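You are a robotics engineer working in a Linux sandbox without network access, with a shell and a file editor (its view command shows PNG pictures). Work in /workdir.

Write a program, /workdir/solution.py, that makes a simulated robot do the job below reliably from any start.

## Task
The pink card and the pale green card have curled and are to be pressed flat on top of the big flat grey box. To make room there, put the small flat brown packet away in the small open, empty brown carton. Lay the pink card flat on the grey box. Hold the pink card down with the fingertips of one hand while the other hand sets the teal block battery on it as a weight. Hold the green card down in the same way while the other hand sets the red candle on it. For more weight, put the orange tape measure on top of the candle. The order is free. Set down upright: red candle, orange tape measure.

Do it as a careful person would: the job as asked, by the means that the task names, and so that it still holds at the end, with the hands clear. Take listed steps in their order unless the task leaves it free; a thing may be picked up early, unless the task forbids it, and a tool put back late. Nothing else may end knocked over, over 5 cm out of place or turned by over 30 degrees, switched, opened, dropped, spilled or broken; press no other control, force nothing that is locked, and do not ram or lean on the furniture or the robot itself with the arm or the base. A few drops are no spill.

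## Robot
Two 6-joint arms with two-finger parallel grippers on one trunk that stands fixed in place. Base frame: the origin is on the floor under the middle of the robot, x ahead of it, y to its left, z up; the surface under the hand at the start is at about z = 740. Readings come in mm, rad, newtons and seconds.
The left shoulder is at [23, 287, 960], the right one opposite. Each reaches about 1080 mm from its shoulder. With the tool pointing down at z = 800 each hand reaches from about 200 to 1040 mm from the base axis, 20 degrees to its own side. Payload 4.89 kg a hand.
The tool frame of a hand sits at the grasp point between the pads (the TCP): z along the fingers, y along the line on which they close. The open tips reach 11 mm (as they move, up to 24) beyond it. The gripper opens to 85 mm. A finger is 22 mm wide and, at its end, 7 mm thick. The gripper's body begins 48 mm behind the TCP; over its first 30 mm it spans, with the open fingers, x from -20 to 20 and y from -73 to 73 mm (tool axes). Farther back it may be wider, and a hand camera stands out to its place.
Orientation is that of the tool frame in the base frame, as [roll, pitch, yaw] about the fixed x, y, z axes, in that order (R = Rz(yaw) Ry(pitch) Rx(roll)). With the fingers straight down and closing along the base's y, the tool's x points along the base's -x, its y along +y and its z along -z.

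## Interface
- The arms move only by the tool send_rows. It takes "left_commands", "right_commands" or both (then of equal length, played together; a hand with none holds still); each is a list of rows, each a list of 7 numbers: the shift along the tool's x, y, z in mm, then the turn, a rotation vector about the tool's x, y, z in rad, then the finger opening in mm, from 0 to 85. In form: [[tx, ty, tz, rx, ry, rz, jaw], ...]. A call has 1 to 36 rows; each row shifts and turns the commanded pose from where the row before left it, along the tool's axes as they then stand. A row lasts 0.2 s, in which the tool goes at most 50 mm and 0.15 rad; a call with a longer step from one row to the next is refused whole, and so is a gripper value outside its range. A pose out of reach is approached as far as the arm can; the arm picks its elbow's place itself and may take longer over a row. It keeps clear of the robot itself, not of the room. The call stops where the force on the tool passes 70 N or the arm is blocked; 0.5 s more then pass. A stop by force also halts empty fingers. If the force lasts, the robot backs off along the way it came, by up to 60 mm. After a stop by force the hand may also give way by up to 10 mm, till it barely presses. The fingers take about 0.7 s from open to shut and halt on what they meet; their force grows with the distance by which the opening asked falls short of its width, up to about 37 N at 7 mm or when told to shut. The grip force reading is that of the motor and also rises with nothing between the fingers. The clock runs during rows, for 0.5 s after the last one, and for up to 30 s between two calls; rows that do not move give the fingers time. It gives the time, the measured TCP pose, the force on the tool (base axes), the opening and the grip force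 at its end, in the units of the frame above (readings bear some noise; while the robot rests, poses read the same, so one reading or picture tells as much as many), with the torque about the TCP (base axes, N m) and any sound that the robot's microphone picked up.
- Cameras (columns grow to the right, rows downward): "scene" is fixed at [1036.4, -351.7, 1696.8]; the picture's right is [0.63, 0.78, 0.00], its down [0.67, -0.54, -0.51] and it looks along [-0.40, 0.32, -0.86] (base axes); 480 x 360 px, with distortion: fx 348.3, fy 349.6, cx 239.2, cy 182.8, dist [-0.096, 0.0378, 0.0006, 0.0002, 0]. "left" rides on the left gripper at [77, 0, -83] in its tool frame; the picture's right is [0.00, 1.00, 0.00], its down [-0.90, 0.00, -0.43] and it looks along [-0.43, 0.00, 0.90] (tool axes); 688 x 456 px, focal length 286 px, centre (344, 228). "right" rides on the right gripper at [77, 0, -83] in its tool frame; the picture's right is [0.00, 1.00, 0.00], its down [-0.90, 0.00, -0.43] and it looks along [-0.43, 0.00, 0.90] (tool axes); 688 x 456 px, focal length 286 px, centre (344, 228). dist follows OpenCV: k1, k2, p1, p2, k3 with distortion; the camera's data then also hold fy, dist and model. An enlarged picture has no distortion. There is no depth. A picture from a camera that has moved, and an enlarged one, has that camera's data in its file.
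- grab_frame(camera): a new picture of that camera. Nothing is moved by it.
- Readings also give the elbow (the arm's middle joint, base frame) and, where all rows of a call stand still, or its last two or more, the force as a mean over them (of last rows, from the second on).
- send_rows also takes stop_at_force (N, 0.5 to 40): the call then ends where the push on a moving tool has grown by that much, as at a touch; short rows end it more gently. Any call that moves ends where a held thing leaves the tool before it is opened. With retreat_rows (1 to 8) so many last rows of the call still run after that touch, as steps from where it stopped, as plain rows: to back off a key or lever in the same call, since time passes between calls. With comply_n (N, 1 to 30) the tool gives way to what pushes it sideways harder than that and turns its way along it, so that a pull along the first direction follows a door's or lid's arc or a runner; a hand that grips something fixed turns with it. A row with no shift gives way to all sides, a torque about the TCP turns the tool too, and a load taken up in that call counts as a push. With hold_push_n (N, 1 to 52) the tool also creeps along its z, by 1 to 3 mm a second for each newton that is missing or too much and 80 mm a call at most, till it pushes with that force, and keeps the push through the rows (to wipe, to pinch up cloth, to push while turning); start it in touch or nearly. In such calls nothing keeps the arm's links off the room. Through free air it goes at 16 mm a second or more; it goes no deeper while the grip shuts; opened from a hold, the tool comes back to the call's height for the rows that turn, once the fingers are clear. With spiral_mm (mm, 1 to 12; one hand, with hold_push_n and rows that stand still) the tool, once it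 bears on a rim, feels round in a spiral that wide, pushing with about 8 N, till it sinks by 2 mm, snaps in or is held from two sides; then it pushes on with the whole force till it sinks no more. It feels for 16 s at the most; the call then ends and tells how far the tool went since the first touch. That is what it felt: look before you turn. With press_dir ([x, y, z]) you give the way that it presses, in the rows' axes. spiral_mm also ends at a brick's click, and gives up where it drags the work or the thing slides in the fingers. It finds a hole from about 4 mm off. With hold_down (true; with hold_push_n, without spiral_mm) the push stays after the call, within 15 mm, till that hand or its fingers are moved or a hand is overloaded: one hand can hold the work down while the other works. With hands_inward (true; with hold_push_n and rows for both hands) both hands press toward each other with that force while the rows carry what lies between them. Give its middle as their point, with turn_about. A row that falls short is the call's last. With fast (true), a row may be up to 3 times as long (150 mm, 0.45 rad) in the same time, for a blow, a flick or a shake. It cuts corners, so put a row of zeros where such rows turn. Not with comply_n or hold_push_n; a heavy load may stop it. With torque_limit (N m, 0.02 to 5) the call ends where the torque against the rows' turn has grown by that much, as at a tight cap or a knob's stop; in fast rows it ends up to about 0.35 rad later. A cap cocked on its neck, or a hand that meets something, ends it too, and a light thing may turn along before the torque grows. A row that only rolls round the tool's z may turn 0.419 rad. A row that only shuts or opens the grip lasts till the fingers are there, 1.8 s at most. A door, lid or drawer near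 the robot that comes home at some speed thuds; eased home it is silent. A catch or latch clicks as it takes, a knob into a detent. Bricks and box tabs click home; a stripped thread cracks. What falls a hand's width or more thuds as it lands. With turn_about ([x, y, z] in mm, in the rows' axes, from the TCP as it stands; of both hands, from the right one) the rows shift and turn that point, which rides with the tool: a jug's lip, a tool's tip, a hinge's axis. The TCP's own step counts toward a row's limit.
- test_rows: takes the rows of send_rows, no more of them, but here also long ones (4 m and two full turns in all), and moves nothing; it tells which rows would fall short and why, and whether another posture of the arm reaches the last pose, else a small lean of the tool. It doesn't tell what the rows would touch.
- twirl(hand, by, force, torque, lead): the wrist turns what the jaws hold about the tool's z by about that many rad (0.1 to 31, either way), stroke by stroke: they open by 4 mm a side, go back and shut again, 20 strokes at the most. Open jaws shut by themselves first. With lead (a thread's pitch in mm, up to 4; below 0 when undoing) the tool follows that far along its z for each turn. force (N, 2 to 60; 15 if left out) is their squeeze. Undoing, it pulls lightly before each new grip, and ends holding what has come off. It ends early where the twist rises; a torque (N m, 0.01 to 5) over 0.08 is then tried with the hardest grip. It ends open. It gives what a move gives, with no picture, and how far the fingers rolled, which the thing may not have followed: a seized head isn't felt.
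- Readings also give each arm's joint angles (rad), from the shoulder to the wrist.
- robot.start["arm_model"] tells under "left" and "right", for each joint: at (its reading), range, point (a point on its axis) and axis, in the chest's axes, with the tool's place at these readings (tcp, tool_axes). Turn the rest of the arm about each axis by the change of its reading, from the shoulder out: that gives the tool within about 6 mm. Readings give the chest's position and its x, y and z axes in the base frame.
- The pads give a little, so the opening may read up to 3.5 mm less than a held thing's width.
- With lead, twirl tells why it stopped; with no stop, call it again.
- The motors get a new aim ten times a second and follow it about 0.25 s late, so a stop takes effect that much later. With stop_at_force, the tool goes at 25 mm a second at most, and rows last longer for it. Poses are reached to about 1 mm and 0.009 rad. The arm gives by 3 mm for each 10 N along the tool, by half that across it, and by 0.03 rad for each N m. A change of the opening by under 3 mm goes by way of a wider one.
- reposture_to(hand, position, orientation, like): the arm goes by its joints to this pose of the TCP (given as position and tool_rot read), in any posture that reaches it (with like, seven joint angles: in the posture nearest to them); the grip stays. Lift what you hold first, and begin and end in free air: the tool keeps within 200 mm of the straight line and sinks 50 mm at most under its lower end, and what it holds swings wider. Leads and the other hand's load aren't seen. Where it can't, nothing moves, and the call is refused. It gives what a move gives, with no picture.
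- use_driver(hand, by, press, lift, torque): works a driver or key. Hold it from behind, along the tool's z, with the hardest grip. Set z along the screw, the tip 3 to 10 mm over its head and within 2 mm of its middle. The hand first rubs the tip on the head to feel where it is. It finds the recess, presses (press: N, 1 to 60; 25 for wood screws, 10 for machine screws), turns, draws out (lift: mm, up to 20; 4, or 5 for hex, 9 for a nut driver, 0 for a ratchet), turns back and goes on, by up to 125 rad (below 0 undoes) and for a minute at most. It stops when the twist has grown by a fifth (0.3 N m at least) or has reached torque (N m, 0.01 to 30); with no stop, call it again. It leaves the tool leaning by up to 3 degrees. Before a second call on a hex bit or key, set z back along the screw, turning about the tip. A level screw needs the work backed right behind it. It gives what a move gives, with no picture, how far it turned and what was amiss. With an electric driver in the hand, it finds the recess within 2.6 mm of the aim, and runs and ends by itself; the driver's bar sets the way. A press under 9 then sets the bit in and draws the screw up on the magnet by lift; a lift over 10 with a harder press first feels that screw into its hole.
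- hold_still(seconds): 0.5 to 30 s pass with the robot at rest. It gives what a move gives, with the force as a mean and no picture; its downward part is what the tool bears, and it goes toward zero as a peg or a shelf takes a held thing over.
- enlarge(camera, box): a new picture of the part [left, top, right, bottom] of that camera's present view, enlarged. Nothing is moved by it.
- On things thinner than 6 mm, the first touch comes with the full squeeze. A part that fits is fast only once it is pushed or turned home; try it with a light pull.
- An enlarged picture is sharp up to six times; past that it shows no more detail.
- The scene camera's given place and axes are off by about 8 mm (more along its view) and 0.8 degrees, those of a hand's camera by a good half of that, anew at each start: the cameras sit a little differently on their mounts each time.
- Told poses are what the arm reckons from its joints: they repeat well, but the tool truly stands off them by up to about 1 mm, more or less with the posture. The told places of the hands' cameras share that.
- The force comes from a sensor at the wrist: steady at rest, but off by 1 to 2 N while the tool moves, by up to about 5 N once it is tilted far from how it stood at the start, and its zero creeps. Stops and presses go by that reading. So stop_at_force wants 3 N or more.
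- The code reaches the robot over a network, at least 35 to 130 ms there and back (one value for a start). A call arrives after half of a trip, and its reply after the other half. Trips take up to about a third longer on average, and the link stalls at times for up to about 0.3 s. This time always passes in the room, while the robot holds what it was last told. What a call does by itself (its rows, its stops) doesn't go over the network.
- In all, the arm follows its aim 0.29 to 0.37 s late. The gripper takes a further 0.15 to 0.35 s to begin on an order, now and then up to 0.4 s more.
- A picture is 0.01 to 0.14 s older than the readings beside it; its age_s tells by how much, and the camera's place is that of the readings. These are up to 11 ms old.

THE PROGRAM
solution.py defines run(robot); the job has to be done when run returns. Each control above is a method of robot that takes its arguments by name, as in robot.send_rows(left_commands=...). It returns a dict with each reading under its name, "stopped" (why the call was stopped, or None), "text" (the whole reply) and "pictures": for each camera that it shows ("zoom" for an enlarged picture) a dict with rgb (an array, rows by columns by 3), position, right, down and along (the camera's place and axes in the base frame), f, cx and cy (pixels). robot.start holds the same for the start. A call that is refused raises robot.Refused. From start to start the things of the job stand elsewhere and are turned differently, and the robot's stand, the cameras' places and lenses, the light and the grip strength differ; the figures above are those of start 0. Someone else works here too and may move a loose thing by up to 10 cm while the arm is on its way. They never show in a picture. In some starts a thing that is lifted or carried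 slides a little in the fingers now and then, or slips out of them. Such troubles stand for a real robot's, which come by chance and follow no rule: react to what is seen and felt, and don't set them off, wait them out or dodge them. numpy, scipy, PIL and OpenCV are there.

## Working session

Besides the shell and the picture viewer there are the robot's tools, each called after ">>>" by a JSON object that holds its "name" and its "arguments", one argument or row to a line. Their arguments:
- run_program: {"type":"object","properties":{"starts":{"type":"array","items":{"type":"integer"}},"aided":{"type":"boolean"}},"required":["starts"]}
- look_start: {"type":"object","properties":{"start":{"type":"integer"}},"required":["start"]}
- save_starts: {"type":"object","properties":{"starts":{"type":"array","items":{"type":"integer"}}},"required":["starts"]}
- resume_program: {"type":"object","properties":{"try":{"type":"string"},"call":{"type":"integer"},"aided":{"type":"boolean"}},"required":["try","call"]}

Start 0 reads:
time: 0.0
left_position: [541.2, 146.0, 1144.4]
left_tool_rot: [3.142, 0.0, -3.142]
left_force: [0.0, 0.0, 0.0]
left_moment: [0.0, 0.0, 0.0]
left_finger_gap: 85.1
left_finger_force: 0.1
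left_joint angles: [0.272, 0.106, 0.0, 1.456, 1.562, 1.571, 0.272]
left_elbow: [101.9, 401.2, 1382.8]
right_position: [638.0, -356.1, 1064.3]
right_tool_rot: [-3.138, 0.001, 3.141]
right_force: [0.0, 0.0, 0.0]
right_moment: [0.0, 0.0, 0.0]
right_finger_gap: 85.1
right_finger_force: 0.1
right_joint angles: [-0.12, 0.19, 0.0, 1.564, 1.756, 1.574, -0.122]
right_elbow: [140.1, -423.1, 1377.2]
chest position: [0.0, 0.1, 959.9]
chest axes: [[1.0, -0.0002, 0.0], [0.0002, 1.0, 0.0], [0.0, 0.0, 1.0]]
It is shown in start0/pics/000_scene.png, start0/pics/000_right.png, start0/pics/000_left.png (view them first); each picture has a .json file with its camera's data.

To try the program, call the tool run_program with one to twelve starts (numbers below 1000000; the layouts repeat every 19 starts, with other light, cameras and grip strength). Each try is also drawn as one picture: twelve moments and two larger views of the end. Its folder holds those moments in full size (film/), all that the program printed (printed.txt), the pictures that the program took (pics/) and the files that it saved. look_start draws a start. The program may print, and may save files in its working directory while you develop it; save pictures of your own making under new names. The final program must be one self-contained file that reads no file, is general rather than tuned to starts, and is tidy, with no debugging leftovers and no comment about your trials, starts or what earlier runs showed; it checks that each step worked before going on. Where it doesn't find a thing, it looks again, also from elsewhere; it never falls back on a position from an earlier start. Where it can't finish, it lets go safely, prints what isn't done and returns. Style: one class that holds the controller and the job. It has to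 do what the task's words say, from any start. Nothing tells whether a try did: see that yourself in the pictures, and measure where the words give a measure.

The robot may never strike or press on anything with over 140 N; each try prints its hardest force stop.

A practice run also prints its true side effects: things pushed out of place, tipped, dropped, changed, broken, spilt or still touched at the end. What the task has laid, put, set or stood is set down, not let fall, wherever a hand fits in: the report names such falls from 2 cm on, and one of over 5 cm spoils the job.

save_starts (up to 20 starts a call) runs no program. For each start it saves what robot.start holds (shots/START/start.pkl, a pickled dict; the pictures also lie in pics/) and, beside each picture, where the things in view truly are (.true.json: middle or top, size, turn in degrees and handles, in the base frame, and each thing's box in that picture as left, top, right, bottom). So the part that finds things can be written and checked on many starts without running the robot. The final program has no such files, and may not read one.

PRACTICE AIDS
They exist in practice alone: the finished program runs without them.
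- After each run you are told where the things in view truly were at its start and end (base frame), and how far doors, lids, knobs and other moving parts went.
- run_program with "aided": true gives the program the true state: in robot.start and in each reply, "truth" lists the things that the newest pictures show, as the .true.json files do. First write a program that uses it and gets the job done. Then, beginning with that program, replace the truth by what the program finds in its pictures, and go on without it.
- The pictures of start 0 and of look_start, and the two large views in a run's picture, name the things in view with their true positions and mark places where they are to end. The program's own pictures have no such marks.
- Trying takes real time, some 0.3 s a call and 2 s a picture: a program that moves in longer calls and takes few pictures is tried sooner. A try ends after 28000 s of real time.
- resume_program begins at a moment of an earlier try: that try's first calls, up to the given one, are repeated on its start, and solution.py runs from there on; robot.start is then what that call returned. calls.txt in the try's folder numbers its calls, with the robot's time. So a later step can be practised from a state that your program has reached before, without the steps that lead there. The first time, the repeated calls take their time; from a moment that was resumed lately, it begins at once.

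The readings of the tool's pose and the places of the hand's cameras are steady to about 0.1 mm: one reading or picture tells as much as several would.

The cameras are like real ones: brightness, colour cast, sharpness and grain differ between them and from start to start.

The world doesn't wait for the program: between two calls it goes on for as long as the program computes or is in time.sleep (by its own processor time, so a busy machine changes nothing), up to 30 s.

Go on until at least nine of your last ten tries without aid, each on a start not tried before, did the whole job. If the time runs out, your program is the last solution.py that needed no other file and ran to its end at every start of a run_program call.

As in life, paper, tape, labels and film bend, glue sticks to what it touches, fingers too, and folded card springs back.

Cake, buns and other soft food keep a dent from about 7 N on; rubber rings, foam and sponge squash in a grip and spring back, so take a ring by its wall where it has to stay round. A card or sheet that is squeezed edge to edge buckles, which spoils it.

```bash
cd /workdir; ls -laR . | head -50; for f in start0/pics/*.json; do echo $f; cat $f; echo; done
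```

```text
.:
total 16
drwxr-xr-x  4 agent agent 4096 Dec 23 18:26 .
drwxr-xr-x 22 root  root  4096 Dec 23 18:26 ..
drwxr-xr-x  2 agent agent 4096 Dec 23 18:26 pics
drwxr-xr-x  3 agent agent 4096 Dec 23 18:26 start0

./pics:
total 8
drwxr-xr-x 2 agent agent 4096 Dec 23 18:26 .
drwxr-xr-x 4 agent agent 4096 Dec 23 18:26 ..

./start0:
total 12
drwxr-xr-x 3 agent agent 4096 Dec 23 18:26 .
drwxr-xr-x 4 agent agent 4096 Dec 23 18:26 ..
drwxr-xr-x 2 agent agent 4096 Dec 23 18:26 pics

./start0/pics:
total 1208
drwxr-xr-x 2 agent agent   4096 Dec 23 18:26 .
drwxr-xr-x 3 agent agent   4096 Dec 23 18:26 ..
-rw-r--r-- 1 agent agent    194 Jan  1  1970 000_left.json
-rw-r--r-- 1 agent agent 516396 Jan  1  1970 000_left.png
-rw-r--r-- 1 agent agent    196 Jan  1  1970 000_right.json
-rw-r--r-- 1 agent agent 405649 Jan  1  1970 000_right.png
-rw-r--r-- 1 agent agent    274 Jan  1  1970 000_scene.json
-rw-r--r-- 1 agent agent 282966 Jan  1  1970 000_scene.png
start0/pics/000_left.json
{"position": [463.6, 146.4, 1227.4], "right": [0.0009, 1.0, 0.0003], "down": [0.9026, -0.0009, 0.4306], "along": [0.4306, -0.0002, -0.9026], "f": 285.5, "cx": 344.0, "cy": 228.0, "age_s": 0.067}
start0/pics/000_right.json
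{"position": [561.2, -355.8, 1147.5], "right": [-0.0001, 1.0, -0.0024], "down": [0.9021, 0.0011, 0.4316], "along": [0.4316, -0.0022, -0.9021], "f": 285.5, "cx": 344.0, "cy": 228.0, "age_s": 0.081}
start0/pics/000_scene.json
{"position": [1036.4, -351.7, 1696.8], "right": [0.6304, 0.7763, 0.0], "down": [0.6664, -0.5412, -0.5128], "along": [-0.3981, 0.3233, -0.8585], "f": 348.3, "cx": 239.2, "cy": 182.8, "fy": 349.6, "dist": [-0.096, 0.0378, 0.0006, 0.0002, 0], "model": "radial", "age_s": 0.077}
```

View /workdir/start0/pics/000_scene.png

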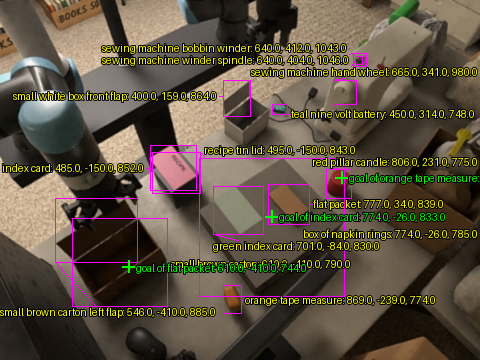

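View /workdir/start0/pics/000_right.png

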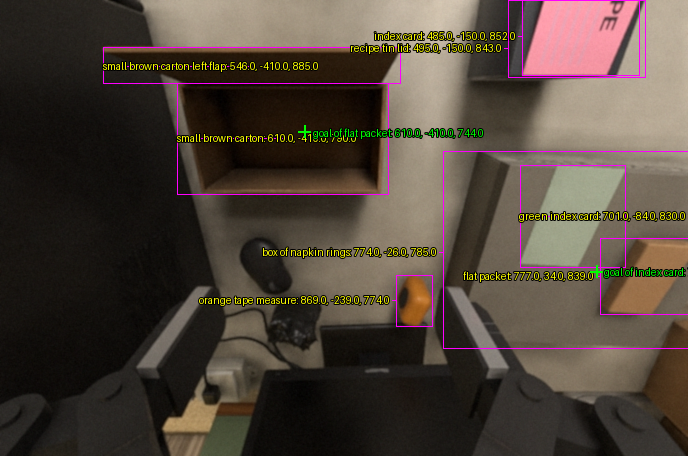

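View /workdir/start0/pics/000_left.png

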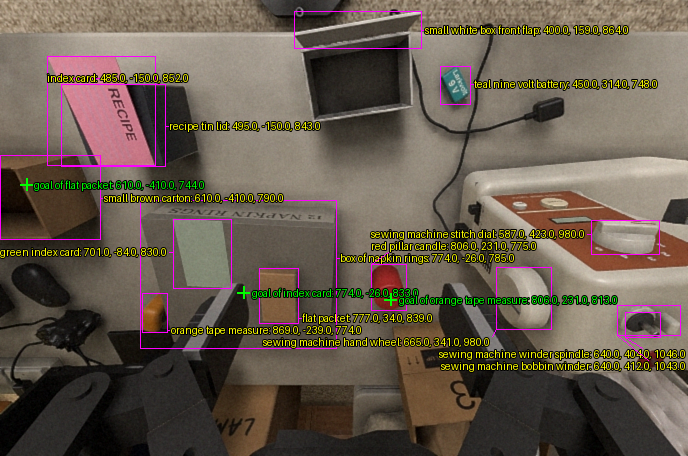

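>>> {"name": "save_starts", "arguments": {
  "starts": [0,1,2,3,4,5,6,7,8,9,10,11,12,13,14,15,16,17,18]
}}

```text
shots/0: start.pkl, pics/000_scene.true.json, pics/000_right.true.json, pics/000_left.true.json
shots/1: start.pkl, pics/000_scene.true.json, pics/000_right.true.json, pics/000_left.true.json
shots/2: start.pkl, pics/000_scene.true.json, pics/000_right.true.json, pics/000_left.true.json
shots/3: start.pkl, pics/000_scene.true.json, pics/000_right.true.json, pics/000_left.true.json
shots/4: start.pkl, pics/000_scene.true.json, pics/000_right.true.json, pics/000_left.true.json
shots/5: start.pkl, pics/000_scene.true.json, pics/000_right.true.json, pics/000_left.true.json
shots/6: start.pkl, pics/000_scene.true.json, pics/000_right.true.json, pics/000_left.true.json
shots/7: start.pkl, pics/000_scene.true.json, pics/000_right.true.json, pics/000_left.true.json
shots/8: start.pkl, pics/000_scene.true.json, pics/000_right.true.json, pics/000_left.true.json
shots/9: start.pkl, pics/000_scene.true.json, pics/000_right.true.json, pics/000_left.true.json
shots/10: start.pkl, pics/000_scene.true.json, pics/000_right.true.json, pics/000_left.true.json
shots/11: start.pkl, pics/000_scene.true.json, pics/000_right.true.json, pics/000_left.true.json
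shots/12: start.pkl, pics/000_scene.true.json, pics/000_right.true.json, pics/000_left.true.json
shots/13: start.pkl, pics/000_scene.true.json, pics/000_right.true.json, pics/000_left.true.json
shots/14: start.pkl, pics/000_scene.true.json, pics/000_right.true.json, pics/000_left.true.json
shots/15: start.pkl, pics/000_scene.true.json, pics/000_right.true.json, pics/000_left.true.json
shots/16: start.pkl, pics/000_scene.true.json, pics/000_right.true.json, pics/000_left.true.json
shots/17: start.pkl, pics/000_scene.true.json, pics/000_right.true.json, pics/000_left.true.json
shots/18: start.pkl, pics/000_scene.true.json, pics/000_right.true.json, pics/000_left.true.json
```

```bash
cd /workdir; nproc; free -g; python3 -V; python3 -c "import cv2, scipy, numpy, PIL; print(cv2.__version__, scipy.__version__, numpy.__version__, PIL.__version__)"; pip list 2>/dev/null | head -50
```

```text
2
               total        used        free      shared  buff/cache   available
Mem:               3           0           3           0           0           3
Swap:              0           0           0
Python 3.13.15
4.12.0 1.16.1 2.3.5 12.3.0
```

```bash
cd /workdir; ls -R shots/0; cat shots/0/pics/000_scene.true.json; echo; python3 -c "
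import pickle
d=pickle.load(open('shots/0/start.pkl','rb'))
for k,v in d.items():
    if k=='pictures':
        for c,p in v.items():
            print(c,{a:(b.shape if a=='rgb' else b) for a,b in p.items()})
    else: print(k,':',v)
"
```

```text
shots/0:
pics
start.pkl

shots/0/pics:
000_left.json
000_left.png
000_left.true.json
000_right.json
000_right.png
000_right.true.json
000_scene.json
000_scene.png
000_scene.true.json
{"time_s": 0.0, "things": [{"name": "flat packet", "centre": [777.0, 34.0, 839.0], "size": [105.0, 60.0, 18.0], "yaw": 177.0, "tilt": 0, "foot_top_z": [830.0, 848.0], "box": [268, 184, 309, 224]}, {"name": "small brown carton inside", "top": [610.0, -410.0, 744.0], "size": [96.0, 186.0], "yaw": 0.0}, {"name": "index card", "centre": [485.0, -150.0, 852.0], "size": [127.0, 76.0, 2.0], "yaw": 0.0, "tilt": 7, "foot_top_z": [843.0, 860.0], "box": [150, 145, 196, 190]}, {"name": "box of napkin rings", "centre": [774.0, -26.0, 785.0], "size": [300.0, 260.0, 90.0], "yaw": -93.0, "tilt": 0, "foot_top_z": [740.0, 830.0], "box": [199, 158, 344, 296]}, {"name": "teal nine volt battery", "centre": [450.0, 314.0, 748.0], "size": [45.0, 26.0, 17.0], "yaw": 35.0, "tilt": 0, "foot_top_z": [740.0, 757.0], "box": [272, 104, 287, 114]}, {"name": "green index card", "centre": [701.0, -84.0, 830.0], "size": [127.0, 1.0, 76.0], "yaw": 177.0, "tilt": 90, "foot_top_z": [830.0, 831.0], "box": [213, 186, 263, 234]}, {"name": "red pillar candle", "centre": [806.0, 231.0, 775.0], "size": [60.0, 60.0, 70.0], "yaw": -124.0, "tilt": 0, "foot_top_z": [740.0, 810.0], "box": [326, 169, 351, 198]}, {"name": "orange tape measure", "centre": [869.0, -239.0, 774.0], "size": [36.0, 60.0, 68.0], "yaw": 72.0, "tilt": 0, "foot_top_z": [740.0, 808.0], "box": [223, 285, 241, 313]}, {"name":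 "small brown carton left flap", "centre": [546.0, -410.0, 885.0], "handles": [[538.0, -410.0, 930.0]], "moves": "turns", "axis": [0.0, -1.0, 0.0], "pivot": [555.0, -410.0, 841.0], "now": 100.1, "shut_open": [0.0, 150.0], "box": [55, 198, 137, 262]}, {"name": "sewing machine hand wheel", "centre": [665.0, 341.0, 980.0], "handles": [[665.0, 339.0, 980.0]], "moves": "turns", "axis": [0.07, -1.0, 0.0], "pivot": [664.0, 355.0, 980.0], "now": -0.0, "shut_open": [0.0, 360.0], "box": [333, 80, 356, 104]}, {"name": "small brown carton", "centre": [610.0, -410.0, 790.0], "size": [110.0, 200.0, 100.0], "yaw": 0.0, "tilt": 0, "foot_top_z": [740.0, 840.0], "box": [72, 218, 167, 306]}, {"name": "sewing machine winder spindle", "centre": [640.0, 404.0, 1046.0], "moves": "turns", "axis": [0.0, 0.0, 1.0], "pivot": [640.0, 404.0, 1043.0], "now": -0.0, "shut_open": [0.0, 360.0], "box": [355, 56, 362, 64]}, {"name": "sewing machine bobbin winder", "centre": [640.0, 412.0, 1043.0], "handles": [[639.0, 423.0, 1048.0]], "moves": "slides", "axis": [0.07, -1.0, 0.0], "now": 0.0, "shut_open": [0.0, 12.0], "box": [353, 53, 366, 66]}, {"name": "small white box front flap", "centre": [400.0, 159.0, 864.0], "handles": [[399.0, 158.0, 898.0]], "moves": "turns", "axis": [0.14, -0.99, 0.0], "pivot": [403.0, 159.0, 830.0], "now": 92.0, "shut_open": [0.0, 150.0], "box": [223, 80, 250, 116]}, {"name": "sewing machine stitch dial", "centre": [587.0, 423.0, 980.0], "handles": [[581.0, 423.0, 980.0]], "moves": "turns", "axis": [1.0, 0.07, 0.0], "pivot": [596.0, 424.0, 980.0], "now": 0.0, "shut_open": [0.0, 144.0]}, {"name": "recipe tin lid", "centre": [495.0, -150.0, 843.0], "handles": [[451.0, -150.0, 850.0]], "moves": "turns", "axis": [0.0, 1.0, 0.0], "pivot": [552.0, -150.0, 843.0], "now": -0.0, "shut_open":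 [0.0, 100.0], "box": [152, 152, 200, 193]}]}
stopped : None
text : time: 0.0
left_position: [541.2, 146.0, 1144.4]
left_tool_rot: [3.142, 0.0, -3.142]
left_force: [0.0, 0.0, 0.0]
left_moment: [0.0, 0.0, 0.0]
left_finger_gap: 85.1
left_finger_force: 0.1
left_joint angles: [0.272, 0.106, 0.0, 1.456, 1.562, 1.571, 0.272]
left_elbow: [101.9, 401.2, 1382.8]
right_position: [638.0, -356.1, 1064.3]
right_tool_rot: [-3.138, 0.001, 3.141]
right_force: [0.0, 0.0, 0.0]
right_moment: [0.0, 0.0, 0.0]
right_finger_gap: 85.1
right_finger_force: 0.1
right_joint angles: [-0.12, 0.19, 0.0, 1.564, 1.756, 1.574, -0.122]
right_elbow: [140.1, -423.1, 1377.2]
chest position: [0.0, 0.1, 959.9]
chest axes: [[1.0, -0.0002, 0.0], [0.0002, 1.0, 0.0], [0.0, 0.0, 1.0]]
time : 0.0
left_position : [541.2, 146.0, 1144.4]
left_tool_rot : [3.142, 0.0, -3.142]
left_force : [0.0, 0.0, 0.0]
left_moment : [0.0, 0.0, 0.0]
left_finger_gap : 85.1
left_finger_force : 0.1
left_joint angles : [0.272, 0.106, 0.0, 1.456, 1.562, 1.571, 0.272]
left_elbow : [101.9, 401.2, 1382.8]
right_position : [638.0, -356.1, 1064.3]
right_tool_rot : [-3.138, 0.001, 3.141]
right_force : [0.0, 0.0, 0.0]
right_moment : [0.0, 0.0, 0.0]
right_finger_gap : 85.1
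right_finger_force : 0.1
right_joint angles : [-0.12, 0.19, 0.0, 1.564, 1.756, 1.574, -0.122]
right_elbow : [140.1, -423.1, 1377.2]
chest position : [0.0, 0.1, 959.9]
chest axes : [[1.0, -0.0002, 0.0], [0.0002, 1.0, 0.0], [0.0, 0.0, 1.0]]
scene {'position': array([1036.4, -351.7, 1696.8]), 'right': array([0.6304, 0.7763, 0.    ]), 'down': array([ 0.6664, -0.5412, -0.5128]), 'along': array([-0.3981,  0.3233, -0.8585]), 'f': 348.3, 'cx': 239.2, 'cy': 182.8, 'fy': 349.6, 'dist': array([-0.096 ,  0.0378,  0.0006,  0.0002,  0.    ]), 'model': 'radial', 'age_s': 0.077, 'rgb': (360, 480, 3)}
right {'position': array([ 561.2, -355.8, 1147.5]), 'right': array([-1.0e-04,  1.0e+00, -2.4e-03]), 'down': array([0.9021, 0.0011, 0.4316]), 'along': array([ 0.4316, -0.0022, -0.9021]), 'f': 285.5, 'cx': 344.0, 'cy': 228.0, 'age_s': 0.081, 'rgb': (456, 688, 3)}
left {'position': array([ 463.6,  146.4, 1227.4]), 'right': array([9.e-04, 1.e+00, 3.e-04]), 'down': array([ 9.026e-01, -9.000e-04,  4.306e-01]), 'along': array([ 4.306e-01, -2.000e-04, -9.026e-01]), 'f': 285.5, 'cx': 344.0, 'cy': 228.0, 'age_s': 0.067, 'rgb': (456, 688, 3)}
arm_model : {'left': {'at': [0.27297, 0.10612, 0.0, 1.45508, 1.5619, 1.57045, 0.27262], 'range': [[-2.96706, 2.96706], [-1.65806, 1.95477], [0.0, 0.0], [0.03491, 2.86234], [-1.15192, 4.76475], [-2.96706, 2.96706], [-3.05433, 3.05433]], 'point': [[60.0, 420.0, 0.0], [22.8, 287.1, 0.0], [22.8, 287.1, 0.0], [101.5, 401.1, 422.6], [478.9, 295.4, 426.4], [444.7, 173.1, 426.4], [541.0, 146.1, 326.4]], 'axis': [[0.0, 0.0, -1.0], [0.2697, 0.963, 0.0], [0.0, 0.0, 0.0], [0.2697, 0.963, 0.0], [-0.2697, -0.963, 0.0], [0.963, -0.2697, 0.0006], [-0.0005, 0.0005, 1.0]], 'slides': [False, False, False, False, False, False, False], 'tcp': [541.1, 146.0, 184.4], 'tool_axes': [[-1.0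, 0.0005, -0.0005], [0.0005, 1.0, -0.0005], [0.0005, -0.0005, -1.0]]}, 'right': {'at': [-0.12095, 0.18972, 0.0, 1.56364, 1.75528, 1.57376, -0.12147], 'range': [[-2.96706, 2.96706], [-1.65806, 1.95477], [0.0, 0.0], [0.03491, 2.86234], [-1.15192, 4.76475], [-2.96706, 2.96706], [-3.05433, 3.05433]], 'point': [[60.0, -420.0, 0.0], [76.7, -283.0, 0.0], [76.7, -283.0, 0.0], [140.4, -422.7, 417.4], [523.1, -469.2, 346.2], [538.4, -343.2, 346.2], [637.8, -355.5, 246.4]], 'axis': [[0.0, 0.0, 1.0], [0.1206, 0.9927, 0.0], [0.0, 0.0, 0.0], [0.1206, 0.9927, 0.0], [-0.1206, -0.9927, 0.0], [-0.9927, 0.1206, -0.0019], [0.0016, -0.0032, -1.0]], 'slides': [False, False, False, False, False, False, False], 'tcp': [638.1, -356.0, 104.3], 'tool_axes': [[-1.0, -0.0005, -0.0016], [-0.0005, 1.0, -0.0032], [0.0016, -0.0032, -1.0]]}}
```

```bash
cd /workdir; mkdir -p dev; cat > dev/truth.py <<'E'
import json,pickle,glob
def truth(s):
    T={}
    for c in ['scene','left','right']:
        try: d=json.load(open(f'/workdir/shots/{s}/pics/000_{c}.true.json'))
        except Exception as e: continue
        for t in d['things']: T.setdefault(t['name'],t)
    return T
def start(s): return pickle.load(open(f'/workdir/shots/{s}/start.pkl','rb'))
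if __name__=='__main__':
    for s in range(19):
        T=truth(s); d=start(s)
        print('==',s,d['left_position'],d['left_tool_rot'],d['right_position'],d['right_tool_rot'],d['chest position'],d['pictures']['scene']['position'])
        for n in sorted(T):
            t=T[n]
            if 'moves' in t and 'carton' not in n and 'tin' not in n: continue
            print('   ',n,t.get('centre',t.get('top')),t.get('size',''),t.get('yaw',''),t.get('tilt',''),t.get('foot_top_z',''),t.get('now',''))
E
python3 dev/truth.py
```

```text
== 0 [541.2, 146.0, 1144.4] [3.142, 0.0, -3.142] [638.0, -356.1, 1064.3] [-3.138, 0.001, 3.141] [0.0, 0.1, 959.9] [1036.4 -351.7 1696.8]
    box of napkin rings [774.0, -26.0, 785.0] [300.0, 260.0, 90.0] -93.0 0 [740.0, 830.0] 
    flat packet [777.0, 34.0, 839.0] [105.0, 60.0, 18.0] 177.0 0 [830.0, 848.0] 
    green index card [701.0, -84.0, 830.0] [127.0, 1.0, 76.0] 177.0 90 [830.0, 831.0] 
    index card [485.0, -150.0, 852.0] [127.0, 76.0, 2.0] 0.0 7 [843.0, 860.0] 
    orange tape measure [869.0, -239.0, 774.0] [36.0, 60.0, 68.0] 72.0 0 [740.0, 808.0] 
    recipe tin lid [495.0, -150.0, 843.0]     -0.0
    red pillar candle [806.0, 231.0, 775.0] [60.0, 60.0, 70.0] -124.0 0 [740.0, 810.0] 
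    small brown carton [610.0, -410.0, 790.0] [110.0, 200.0, 100.0] 0.0 0 [740.0, 840.0] 
    small brown carton inside [610.0, -410.0, 744.0] [96.0, 186.0] 0.0   
    small brown carton left flap [546.0, -410.0, 885.0]     100.1
    teal nine volt battery [450.0, 314.0, 748.0] [45.0, 26.0, 17.0] 35.0 0 [740.0, 757.0] 
== 1 [533.7, 171.0, 1145.9] [3.142, 0.0, -3.142] [548.3, -325.7, 1064.3] [3.14, -0.002, 3.141] [0.0, -0.1, 960.0] [1101.7  237.3 1503.4]
    box of napkin rings [621.0, -30.0, 785.0] [300.0, 260.0, 90.0] 93.0 0 [740.0, 830.0] 
    flat packet [624.0, -90.0, 839.0] [105.0, 60.0, 18.0] 3.0 0 [830.0, 848.0] 
    green index card [688.0, 35.0, 830.0] [127.0, 1.0, 76.0] 3.0 90 [830.0, 831.0] 
    index card [385.0, -150.0, 852.0] [127.0, 76.0, 2.0] 0.0 7 [843.0, 860.0] 
    orange tape measure [645.0, -326.0, 774.0] [36.0, 60.0, 68.0] 150.0 0 [740.0, 808.0] 
    recipe tin lid [395.0, -150.0, 843.0]     -0.0
    red pillar candle [402.0, 18.0, 775.0] [60.0, 60.0, 70.0] -39.0 0 [740.0, 810.0] 
    small brown carton [510.0, -410.0, 790.0] [110.0, 200.0, 100.0] 0.0 0 [740.0, 840.0] 
    small brown carton inside [510.0, -410.0, 744.0] [96.0, 186.0] 0.0   
    small brown carton left flap [446.0, -410.0, 885.0]     100.1
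    teal nine volt battery [373.0, 322.0, 748.0] [45.0, 26.0, 17.0] -176.0 0 [740.0, 757.0] 
== 2 [593.9, 298.8, 1160.7] [3.141, 0.0, 3.141] [677.6, -267.4, 1052.2] [-3.142, 0.0, -3.141] [0.1, 0.1, 960.0] [ 648.6  776.2 1453.5]
    box of napkin rings [730.0, 50.0, 785.0] [300.0, 260.0, 90.0] 0.0 0 [740.0, 830.0] 
    computer tower [677.0, -562.0, 928.0] [180.0, 416.0, 377.0] -89.0 0 [740.0, 1117.0] 
    flat packet [670.0, 50.0, 839.0] [105.0, 60.0, 18.0] -90.0 0 [830.0, 848.0] 
    green index card [792.0, -20.0, 830.0] [127.0, 1.0, 76.0] -90.0 90 [830.0, 831.0] 
    index card [485.0, -50.0, 852.0] [127.0, 76.0, 2.0] 0.0 7 [843.0, 860.0] 
    orange tape measure [866.0, -197.0, 774.0] [36.0, 60.0, 68.0] 66.0 0 [740.0, 808.0] 
    red pillar candle [714.0, 233.0, 775.0] [60.0, 60.0, 70.0] -158.0 0 [740.0, 810.0] 
    small brown carton [610.0, -310.0, 790.0] [110.0, 200.0, 100.0] 0.0 0 [740.0, 840.0] 
    small brown carton inside [610.0, -310.0, 744.0] [96.0, 186.0] 0.0   
    small brown carton left flap [546.0, -310.0, 885.0]     100.1
    teal nine volt battery [470.0, 410.0, 748.0] [45.0, 26.0, 17.0] -90.0 0 [740.0, 757.0] 
== 3 [496.8, 260.3, 1057.3] [-3.141, 0.0, 3.14] [531.9, -177.1, 1156.0] [3.141, 0.0, 3.141] [0.1, 0.1, 960.1] [1015.1 -441.8 1567.7]
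    box of napkin rings [680.0, 23.0, 785.0] [300.0, 260.0, 90.0] -7.0 0 [740.0, 830.0] 
    flat packet [620.0, 31.0, 839.0] [105.0, 60.0, 18.0] -97.0 0 [830.0, 848.0] 
    green index card [733.0, -54.0, 830.0] [127.0, 1.0, 76.0] -97.0 90 [830.0, 831.0] 
    index card [435.0, -50.0, 852.0] [127.0, 76.0, 2.0] 0.0 7 [843.0, 860.0] 
    orange tape measure [790.0, -171.0, 774.0] [36.0, 60.0, 68.0] 176.0 0 [740.0, 808.0] 
    red pillar candle [732.0, 332.0, 775.0] [60.0, 60.0, 70.0] -51.0 0 [740.0, 810.0] 
    small brown carton inside [560.0, -310.0, 744.0] [96.0, 186.0] 0.0   
    small brown carton left flap [496.0, -310.0, 885.0]     100.1
    small white box [395.0, 265.0, 782.0] [135.0, 85.0, 85.0] -82.0 0 [740.0, 825.0] 
    teal nine volt battery [432.0, 429.0, 748.0] [45.0, 26.0, 17.0] -2.0 0 [740.0, 757.0] 
== 4 [580.4, 281.7, 1080.2] [3.142, 0.0, -3.142] [608.3, -282.5, 1061.8] [3.142, 0.0, -3.142] [0.2, 0.0, 960.2] [ 974.2 -256.2 1695.6]
    box of napkin rings [602.0, -41.0, 785.0] [300.0, 260.0, 90.0] 88.0 0 [740.0, 830.0] 
    flat packet [600.0, -101.0, 839.0] [105.0, 60.0, 18.0] -2.0 0 [830.0, 848.0] 
    green index card [674.0, 19.0, 830.0] [127.0, 1.0, 76.0] -2.0 90 [830.0, 831.0] 
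    index card [385.0, -150.0, 852.0] [127.0, 76.0, 2.0] 0.0 7 [843.0, 860.0] 
    orange tape measure [638.0, -269.0, 774.0] [36.0, 60.0, 68.0] -17.0 0 [740.0, 808.0] 
    red pillar candle [718.0, 314.0, 775.0] [60.0, 60.0, 70.0] -146.0 0 [740.0, 810.0] 
    small brown carton inside [510.0, -410.0, 744.0] [96.0, 186.0] 0.0   
    small brown carton left flap [446.0, -410.0, 885.0]     100.1
    teal nine volt battery [381.0, 324.0, 748.0] [45.0, 26.0, 17.0] -85.0 0 [740.0, 757.0] 
== 5 [659.6, 266.7, 1060.8] [3.141, 0.0, -3.141] [584.1, -294.2, 1080.3] [-3.142, 0.0, 3.142] [0.1, 0.1, 960.0] [1087.4 -411.9 1651.6]
    box of napkin rings [833.0, -65.0, 785.0] [300.0, 260.0, 90.0] -93.0 0 [740.0, 830.0] 
    flat packet [836.0, -5.0, 839.0] [105.0, 60.0, 18.0] 177.0 0 [830.0, 848.0] 
    green index card [760.0, -124.0, 830.0] [127.0, 1.0, 76.0] 177.0 90 [830.0, 831.0] 
    index card [535.0, -100.0, 852.0] [127.0, 76.0, 2.0] 0.0 7 [843.0, 860.0] 
    orange tape measure [780.0, -284.0, 774.0] [36.0, 60.0, 68.0] -173.0 0 [740.0, 808.0] 
    red pillar candle [645.0, 254.0, 775.0] [60.0, 60.0, 70.0] -129.0 0 [740.0, 810.0] 
    small brown carton inside [660.0, -360.0, 744.0] [96.0, 186.0] 0.0   
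    small brown carton left flap [596.0, -360.0, 885.0]     100.1
    teal nine volt battery [522.0, 442.0, 748.0] [45.0, 26.0, 17.0] -169.0 0 [740.0, 757.0] 
== 6 [521.1, 299.4, 1056.9] [-3.141, 0.0, 3.141] [542.1, -143.1, 1076.3] [-3.141, 0.0, 3.14] [0.0, -0.0, 960.0] [1418.4  132.  1821.1]
    box of napkin rings [717.0, 83.0, 785.0] [300.0, 260.0, 90.0] -94.0 0 [740.0, 830.0] 
    flat packet [721.0, 143.0, 839.0] [105.0, 60.0, 18.0] 176.0 0 [830.0, 848.0] 
    green index card [643.0, 25.0, 830.0] [127.0, 1.0, 76.0] 176.0 90 [830.0, 831.0] 
    index card [435.0, -50.0, 852.0] [127.0, 76.0, 2.0] 0.0 7 [843.0, 860.0] 
    orange tape measure [651.0, -157.0, 774.0] [36.0, 60.0, 68.0] -2.0 0 [740.0, 808.0] 
    recipe tin lid [445.0, -50.0, 843.0]     -0.0
    red pillar candle [513.0, 352.0, 775.0] [60.0, 60.0, 70.0] 138.0 0 [740.0, 810.0] 
    small brown carton inside [560.0, -310.0, 744.0] [96.0, 186.0] 0.0   
    small brown carton left flap [496.0, -310.0, 885.0]     100.1
    teal nine volt battery [414.0, 420.0, 748.0] [45.0, 26.0, 17.0] 14.0 0 [740.0, 757.0] 
== 7 [666.0, 320.5, 1065.0] [3.142, 0.0, 3.141] [645.1, -225.6, 1083.2] [-3.142, 0.0, -3.141] [-0.0, 0.0, 960.1] [1167.3  150.4 1553.5]
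    box of napkin rings [696.0, 55.0, 785.0] [300.0, 260.0, 90.0] 170.0 0 [740.0, 830.0] 
    flat packet [755.0, 44.0, 839.0] [105.0, 60.0, 18.0] 80.0 0 [830.0, 848.0] 
    green index card [647.0, 135.0, 830.0] [127.0, 1.0, 76.0] 80.0 90 [830.0, 831.0] 
    index card [435.0, -100.0, 852.0] [127.0, 76.0, 2.0] 0.0 7 [843.0, 860.0] 
    monitor [970.0, -245.0, 930.0] [385.0, 140.0, 380.0] -87.0 0 [740.0, 1120.0] 
    orange tape measure [782.0, -153.0, 774.0] [36.0, 60.0, 68.0] -173.0 0 [740.0, 808.0] 
    recipe tin lid [445.0, -100.0, 843.0]     -0.0
    red pillar candle [573.0, 273.0, 775.0] [60.0, 60.0, 70.0] 67.0 0 [740.0, 810.0] 
    sewing machine [594.0, 596.0, 908.0] [417.0, 163.0, 335.0] -86.0 0 [740.0, 1075.0] 
    small brown carton inside [560.0, -360.0, 744.0] [96.0, 186.0] 0.0   
    small brown carton left flap [496.0, -360.0, 885.0]     100.1
    teal nine volt battery [420.0, 360.0, 748.0] [45.0, 26.0, 17.0] -90.0 0 [740.0, 757.0] 
== 8 [447.4, 480.3, 1089.2] [3.141, 0.0, -3.141] [383.4, 60.8, 1134.0] [-3.142, 0.0, -3.141] [0.1, 0.1, 960.0] [1073.5  -89.9 1542.6]
    box of napkin rings [702.0, 382.0, 785.0] [300.0, 260.0, 90.0] 11.0 0 [740.0, 830.0] 
    flat packet [643.0, 370.0, 839.0] [105.0, 60.0, 18.0] -79.0 0 [830.0, 848.0] 
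    green index card [776.0, 325.0, 830.0] [127.0, 1.0, 76.0] -79.0 90 [830.0, 831.0] 
    index card [435.0, 300.0, 852.0] [127.0, 76.0, 2.0] 0.0 7 [843.0, 860.0] 
    orange tape measure [713.0, 152.0, 774.0] [36.0, 60.0, 68.0] 11.0 0 [740.0, 808.0] 
    recipe tin [450.0, 300.0, 790.0] [100.0, 100.0, 100.0] -90.0 0 [740.0, 840.0] 
    recipe tin lid [445.0, 300.0, 843.0]     -0.0
    red pillar candle [753.0, 811.0, 775.0] [60.0, 60.0, 70.0] -63.0 0 [740.0, 810.0] 
    small brown carton [560.0, 40.0, 790.0] [110.0, 200.0, 100.0] 0.0 0 [740.0, 840.0] 
    small brown carton left flap [496.0, 40.0, 885.0]     100.1
    small white box [395.0, 615.0, 782.0] [135.0, 85.0, 85.0] -82.0 0 [740.0, 825.0] 
    teal nine volt battery [420.0, 760.0, 748.0] [45.0, 26.0, 17.0] -90.0 0 [740.0, 757.0] 
== 9 [544.5, 133.1, 1153.2] [-3.141, 0.0, -3.142] [583.9, -252.2, 1159.5] [-3.142, 0.0, -3.142] [-0.0, 0.0, 960.1] [1179.1  -19.9 1630.4]
    box of napkin rings [753.0, 25.0, 785.0] [300.0, 260.0, 90.0] -1.0 0 [740.0, 830.0] 
    flat packet [693.0, 25.0, 839.0] [105.0, 60.0, 18.0] -91.0 0 [830.0, 848.0] 
    green index card [814.0, -46.0, 830.0] [127.0, 1.0, 76.0] -91.0 90 [830.0, 831.0] 
    index card [485.0, -150.0, 852.0] [127.0, 76.0, 2.0] 0.0 7 [843.0, 860.0] 
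    orange tape measure [822.0, -297.0, 774.0] [36.0, 60.0, 68.0] 72.0 0 [740.0, 808.0] 
    recipe tin lid [495.0, -150.0, 843.0]     -0.0
    red pillar candle [530.0, 45.0, 775.0] [60.0, 60.0, 70.0] 2.0 0 [740.0, 810.0] 
    small brown carton inside [610.0, -410.0, 744.0] [96.0, 186.0] 0.0   
    small brown carton left flap [546.0, -410.0, 885.0]     100.1
    teal nine volt battery [470.0, 310.0, 748.0] [45.0, 26.0, 17.0] -90.0 0 [740.0, 757.0] 
== 10 [637.4, 285.0, 1125.7] [3.14, 0.002, -3.141] [533.3, -172.5, 1061.4] [3.141, 0.0, -3.141] [0.2, -0.1, 959.8] [ 910.8 -441.7 1616.3]
    box of napkin rings [748.0, 49.0, 785.0] [300.0, 260.0, 90.0] 13.0 0 [740.0, 830.0] 
    flat packet [690.0, 35.0, 839.0] [105.0, 60.0, 18.0] -77.0 0 [830.0, 848.0] 
    green index card [824.0, -5.0, 830.0] [127.0, 1.0, 76.0] -77.0 90 [830.0, 831.0] 
    index card [485.0, 0.0, 852.0] [127.0, 76.0, 2.0] 0.0 7 [843.0, 860.0] 
    orange tape measure [853.0, -175.0, 774.0] [36.0, 60.0, 68.0] 159.0 0 [740.0, 808.0] 
    recipe tin [500.0, 0.0, 790.0] [100.0, 100.0, 100.0] -90.0 0 [740.0, 840.0] 
    recipe tin lid [495.0, 0.0, 843.0]     -0.0
    red pillar candle [842.0, 314.0, 775.0] [60.0, 60.0, 70.0] 41.0 0 [740.0, 810.0] 
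    small brown carton [610.0, -260.0, 790.0] [110.0, 200.0, 100.0] 0.0 0 [740.0, 840.0] 
    small brown carton inside [610.0, -260.0, 744.0] [96.0, 186.0] 0.0   
    small brown carton left flap [546.0, -260.0, 885.0]     100.1
    teal nine volt battery [470.0, 460.0, 748.0] [45.0, 26.0, 17.0] -90.0 0 [740.0, 757.0] 
== 11 [547.9, 242.1, 1142.5] [3.141, 0.0, -3.14] [541.7, -146.9, 1126.4] [3.142, -0.002, 3.14] [0.1, 0.0, 959.9] [1154.9  167.9 1670.3]
    box of napkin rings [873.0, 123.0, 785.0] [300.0, 260.0, 90.0] -4.0 0 [740.0, 830.0] 
    flat packet [813.0, 127.0, 839.0] [105.0, 60.0, 18.0] -94.0 0 [830.0, 848.0] 
    green index card [930.0, 49.0, 830.0] [127.0, 1.0, 76.0] -94.0 90 [830.0, 831.0] 
    index card [435.0, -100.0, 852.0] [127.0, 76.0, 2.0] 0.0 7 [843.0, 860.0] 
    orange tape measure [575.0, -163.0, 774.0] [36.0, 60.0, 68.0] 159.0 0 [740.0, 808.0] 
    recipe tin lid [445.0, -100.0, 843.0]     -0.0
    red pillar candle [770.0, 365.0, 775.0] [60.0, 60.0, 70.0] -42.0 0 [740.0, 810.0] 
    small brown carton inside [560.0, -360.0, 744.0] [96.0, 186.0] 0.0   
    small brown carton left flap [496.0, -360.0, 885.0]     100.1
    teal nine volt battery [420.0, 360.0, 748.0] [45.0, 26.0, 17.0] -90.0 0 [740.0, 757.0] 
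== 12 [673.5, 247.1, 1054.9] [-3.142, 0.0, -3.141] [520.0, -209.2, 1121.2] [3.139, 0.002, 3.141] [0.0, -0.1, 960.0] [ 696.9 -762.8 1484.4]
    box of napkin rings [668.0, 16.0, 785.0] [300.0, 260.0, 90.0] -84.0 0 [740.0, 830.0] 
    flat packet [662.0, 76.0, 839.0] [105.0, 60.0, 18.0] -174.0 0 [830.0, 848.0] 
    green index card [605.0, -53.0, 830.0] [127.0, 1.0, 76.0] -174.0 90 [830.0, 831.0] 
    index card [435.0, -100.0, 852.0] [127.0, 76.0, 2.0] 0.0 7 [843.0, 860.0] 
    orange tape measure [566.0, -199.0, 774.0] [36.0, 60.0, 68.0] -162.0 0 [740.0, 808.0] 
    recipe tin lid [445.0, -100.0, 843.0]     -0.0
    red pillar candle [769.0, 356.0, 775.0] [60.0, 60.0, 70.0] 140.0 0 [740.0, 810.0] 
    small brown carton inside [560.0, -360.0, 744.0] [96.0, 186.0] 0.0   
    small brown carton left flap [496.0, -360.0, 885.0]     100.1
    teal nine volt battery [420.0, 360.0, 748.0] [45.0, 26.0, 17.0] -90.0 0 [740.0, 757.0] 
== 13 [503.5, 246.2, 1120.6] [3.141, 0.0, -3.142] [496.3, -260.7, 1108.2] [-3.142, 0.0, 3.14] [-0.0, 0.1, 960.1] [1255.7 -382.5 1593.1]
    box of napkin rings [912.0, 18.0, 785.0] [300.0, 260.0, 90.0] 6.0 0 [740.0, 830.0] 
    flat packet [852.0, 11.0, 839.0] [105.0, 60.0, 18.0] -84.0 0 [830.0, 848.0] 
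    green index card [982.0, -45.0, 830.0] [127.0, 1.0, 76.0] -84.0 90 [830.0, 831.0] 
    index card [635.0, -100.0, 852.0] [127.0, 76.0, 2.0] 0.0 7 [843.0, 860.0] 
    orange tape measure [903.0, -221.0, 774.0] [36.0, 60.0, 68.0] -164.0 0 [740.0, 808.0] 
    recipe tin [650.0, -100.0, 790.0] [100.0, 100.0, 100.0] -90.0 0 [740.0, 840.0] 
    recipe tin lid [645.0, -100.0, 843.0]     -0.0
    red pillar candle [745.0, 273.0, 775.0] [60.0, 60.0, 70.0] -8.0 0 [740.0, 810.0] 
    small brown carton left flap [696.0, -360.0, 885.0]     100.1
    small white box [595.0, 215.0, 782.0] [135.0, 85.0, 85.0] -82.0 0 [740.0, 825.0] 
    teal nine volt battery [620.0, 360.0, 748.0] [45.0, 26.0, 17.0] -90.0 0 [740.0, 757.0] 
== 14 [474.1, 11.4, 1133.2] [3.141, 0.0, 3.14] [535.9, -525.0, 1096.2] [-3.141, 0.0, 3.14] [-0.0, 0.1, 959.9] [ 930.5 -898.7 1458.4]
    box of napkin rings [656.0, -279.0, 785.0] [300.0, 260.0, 90.0] -171.0 0 [740.0, 830.0] 
    flat packet [715.0, -270.0, 839.0] [105.0, 60.0, 18.0] 99.0 0 [830.0, 848.0] 
    green index card [584.0, -220.0, 830.0] [127.0, 1.0, 76.0] 99.0 90 [830.0, 831.0] 
    index card [385.0, -350.0, 852.0] [127.0, 76.0, 2.0] 0.0 7 [843.0, 860.0] 
    orange tape measure [705.0, -577.0, 774.0] [36.0, 60.0, 68.0] -15.0 0 [740.0, 808.0] 
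    red pillar candle [725.0, 139.0, 775.0] [60.0, 60.0, 70.0] 151.0 0 [740.0, 810.0] 
    small brown carton [510.0, -610.0, 790.0] [110.0, 200.0, 100.0] 0.0 0 [740.0, 840.0] 
    small brown carton inside [510.0, -610.0, 744.0] [96.0, 186.0] 0.0   
    small brown carton left flap [446.0, -610.0, 885.0]     100.1
    teal nine volt battery [370.0, 110.0, 748.0] [45.0, 26.0, 17.0] -90.0 0 [740.0, 757.0] 
== 15 [512.3, 228.3, 1072.7] [-3.141, 0.002, 3.14] [637.2, -284.3, 1084.1] [3.14, -0.002, 3.14] [0.0, -0.0, 960.0] [ 891.4 -698.6 1442.1]
    box of napkin rings [672.0, 10.0, 785.0] [300.0, 260.0, 90.0] -100.0 0 [740.0, 830.0] 
    flat packet [682.0, 69.0, 839.0] [105.0, 60.0, 18.0] 170.0 0 [830.0, 848.0] 
    green index card [593.0, -40.0, 830.0] [127.0, 1.0, 76.0] 170.0 90 [830.0, 831.0] 
    index card [435.0, -100.0, 852.0] [127.0, 76.0, 2.0] 0.0 7 [843.0, 860.0] 
    orange tape measure [848.0, -248.0, 774.0] [36.0, 60.0, 68.0] -169.0 0 [740.0, 808.0] 
    red pillar candle [737.0, 320.0, 775.0] [60.0, 60.0, 70.0] -89.0 0 [740.0, 810.0] 
    small brown carton inside [560.0, -360.0, 744.0] [96.0, 186.0] 0.0   
    small brown carton left flap [496.0, -360.0, 885.0]     100.1
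    teal nine volt battery [420.0, 360.0, 748.0] [45.0, 26.0, 17.0] -90.0 0 [740.0, 757.0] 
== 16 [524.3, 199.6, 1135.9] [3.141, 0.0, -3.14] [637.7, -267.0, 1092.4] [3.141, 0.0, 3.142] [-0.0, 0.0, 959.8] [1240.6  154.9 1467.8]
    box of napkin rings [750.0, 55.0, 785.0] [300.0, 260.0, 90.0] 177.0 0 [740.0, 830.0] 
    flat packet [810.0, 52.0, 839.0] [105.0, 60.0, 18.0] 87.0 0 [830.0, 848.0] 
    green index card [692.0, 128.0, 830.0] [127.0, 1.0, 76.0] 87.0 90 [830.0, 831.0] 
    index card [385.0, -150.0, 852.0] [127.0, 76.0, 2.0] 0.0 7 [843.0, 860.0] 
    monitor [920.0, -295.0, 930.0] [385.0, 140.0, 380.0] -87.0 0 [740.0, 1120.0] 
    orange tape measure [525.0, -167.0, 774.0] [36.0, 60.0, 68.0] -84.0 0 [740.0, 808.0] 
    red pillar candle [632.0, 265.0, 775.0] [60.0, 60.0, 70.0] 156.0 0 [740.0, 810.0] 
    small brown carton inside [510.0, -410.0, 744.0] [96.0, 186.0] 0.0   
    small brown carton left flap [446.0, -410.0, 885.0]     100.1
    teal nine volt battery [370.0, 310.0, 748.0] [45.0, 26.0, 17.0] -90.0 0 [740.0, 757.0] 
== 17 [524.9, 197.1, 1106.8] [-3.142, 0.0, 3.141] [528.5, -188.0, 1093.0] [-3.14, 0.0, 3.14] [-0.1, -0.1, 960.0] [ 849.4 -630.3 1536. ]
    box of napkin rings [671.0, -59.0, 785.0] [300.0, 260.0, 90.0] 3.0 0 [740.0, 830.0] 
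    flat packet [611.0, -62.0, 839.0] [105.0, 60.0, 18.0] -87.0 0 [830.0, 848.0] 
    green index card [736.0, -126.0, 830.0] [127.0, 1.0, 76.0] -87.0 90 [830.0, 831.0] 
    index card [435.0, -100.0, 852.0] [127.0, 76.0, 2.0] 0.0 7 [843.0, 860.0] 
    orange tape measure [811.0, -245.0, 774.0] [36.0, 60.0, 68.0] 63.0 0 [740.0, 808.0] 
    recipe tin lid [445.0, -100.0, 843.0]     -0.0
    red pillar candle [539.0, 290.0, 775.0] [60.0, 60.0, 70.0] -85.0 0 [740.0, 810.0] 
    small brown carton inside [560.0, -360.0, 744.0] [96.0, 186.0] 0.0   
    small brown carton left flap [496.0, -360.0, 885.0]     100.1
    teal nine volt battery [420.0, 360.0, 748.0] [45.0, 26.0, 17.0] -90.0 0 [740.0, 757.0] 
== 18 [658.0, 276.0, 1099.9] [-3.141, 0.0, -3.142] [604.0, -295.0, 1122.7] [-3.141, -0.002, 3.141] [-0.1, 0.1, 960.0] [1149.5 -255.6 1535.5]
    box of napkin rings [671.0, 24.0, 785.0] [300.0, 260.0, 90.0] -91.0 0 [740.0, 830.0] 
    flat packet [672.0, 84.0, 839.0] [105.0, 60.0, 18.0] 179.0 0 [830.0, 848.0] 
    green index card [600.0, -37.0, 830.0] [127.0, 1.0, 76.0] 179.0 90 [830.0, 831.0] 
    index card [435.0, -100.0, 852.0] [127.0, 76.0, 2.0] 0.0 7 [843.0, 860.0] 
    orange tape measure [704.0, -231.0, 774.0] [36.0, 60.0, 68.0] -99.0 0 [740.0, 808.0] 
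    red pillar candle [681.0, 258.0, 775.0] [60.0, 60.0, 70.0] -37.0 0 [740.0, 810.0] 
    small brown carton [560.0, -360.0, 790.0] [110.0, 200.0, 100.0] 0.0 0 [740.0, 840.0] 
    small brown carton inside [560.0, -360.0, 744.0] [96.0, 186.0] 0.0   
    small brown carton left flap [496.0, -360.0, 885.0]     100.1
    teal nine volt battery [424.0, 365.0, 748.0] [45.0, 26.0, 17.0] -84.0 0 [740.0, 757.0] 
```

```bash
cd /workdir; python3 -c "
from PIL import Image
for k,r in enumerate([range(0,9),range(9,19)]):
    W=Image.new('RGB',(480*3 if k==0 else 480*4,360*3))
    n=3 if k==0 else 4
    for i,s in enumerate(r):
        W.paste(Image.open(f'shots/{s}/pics/000_scene.png'),(480*(i%n),360*(i//n)))
    W.save(f'dev/scenes{k}.png')
"
```

```text
(no output)
```

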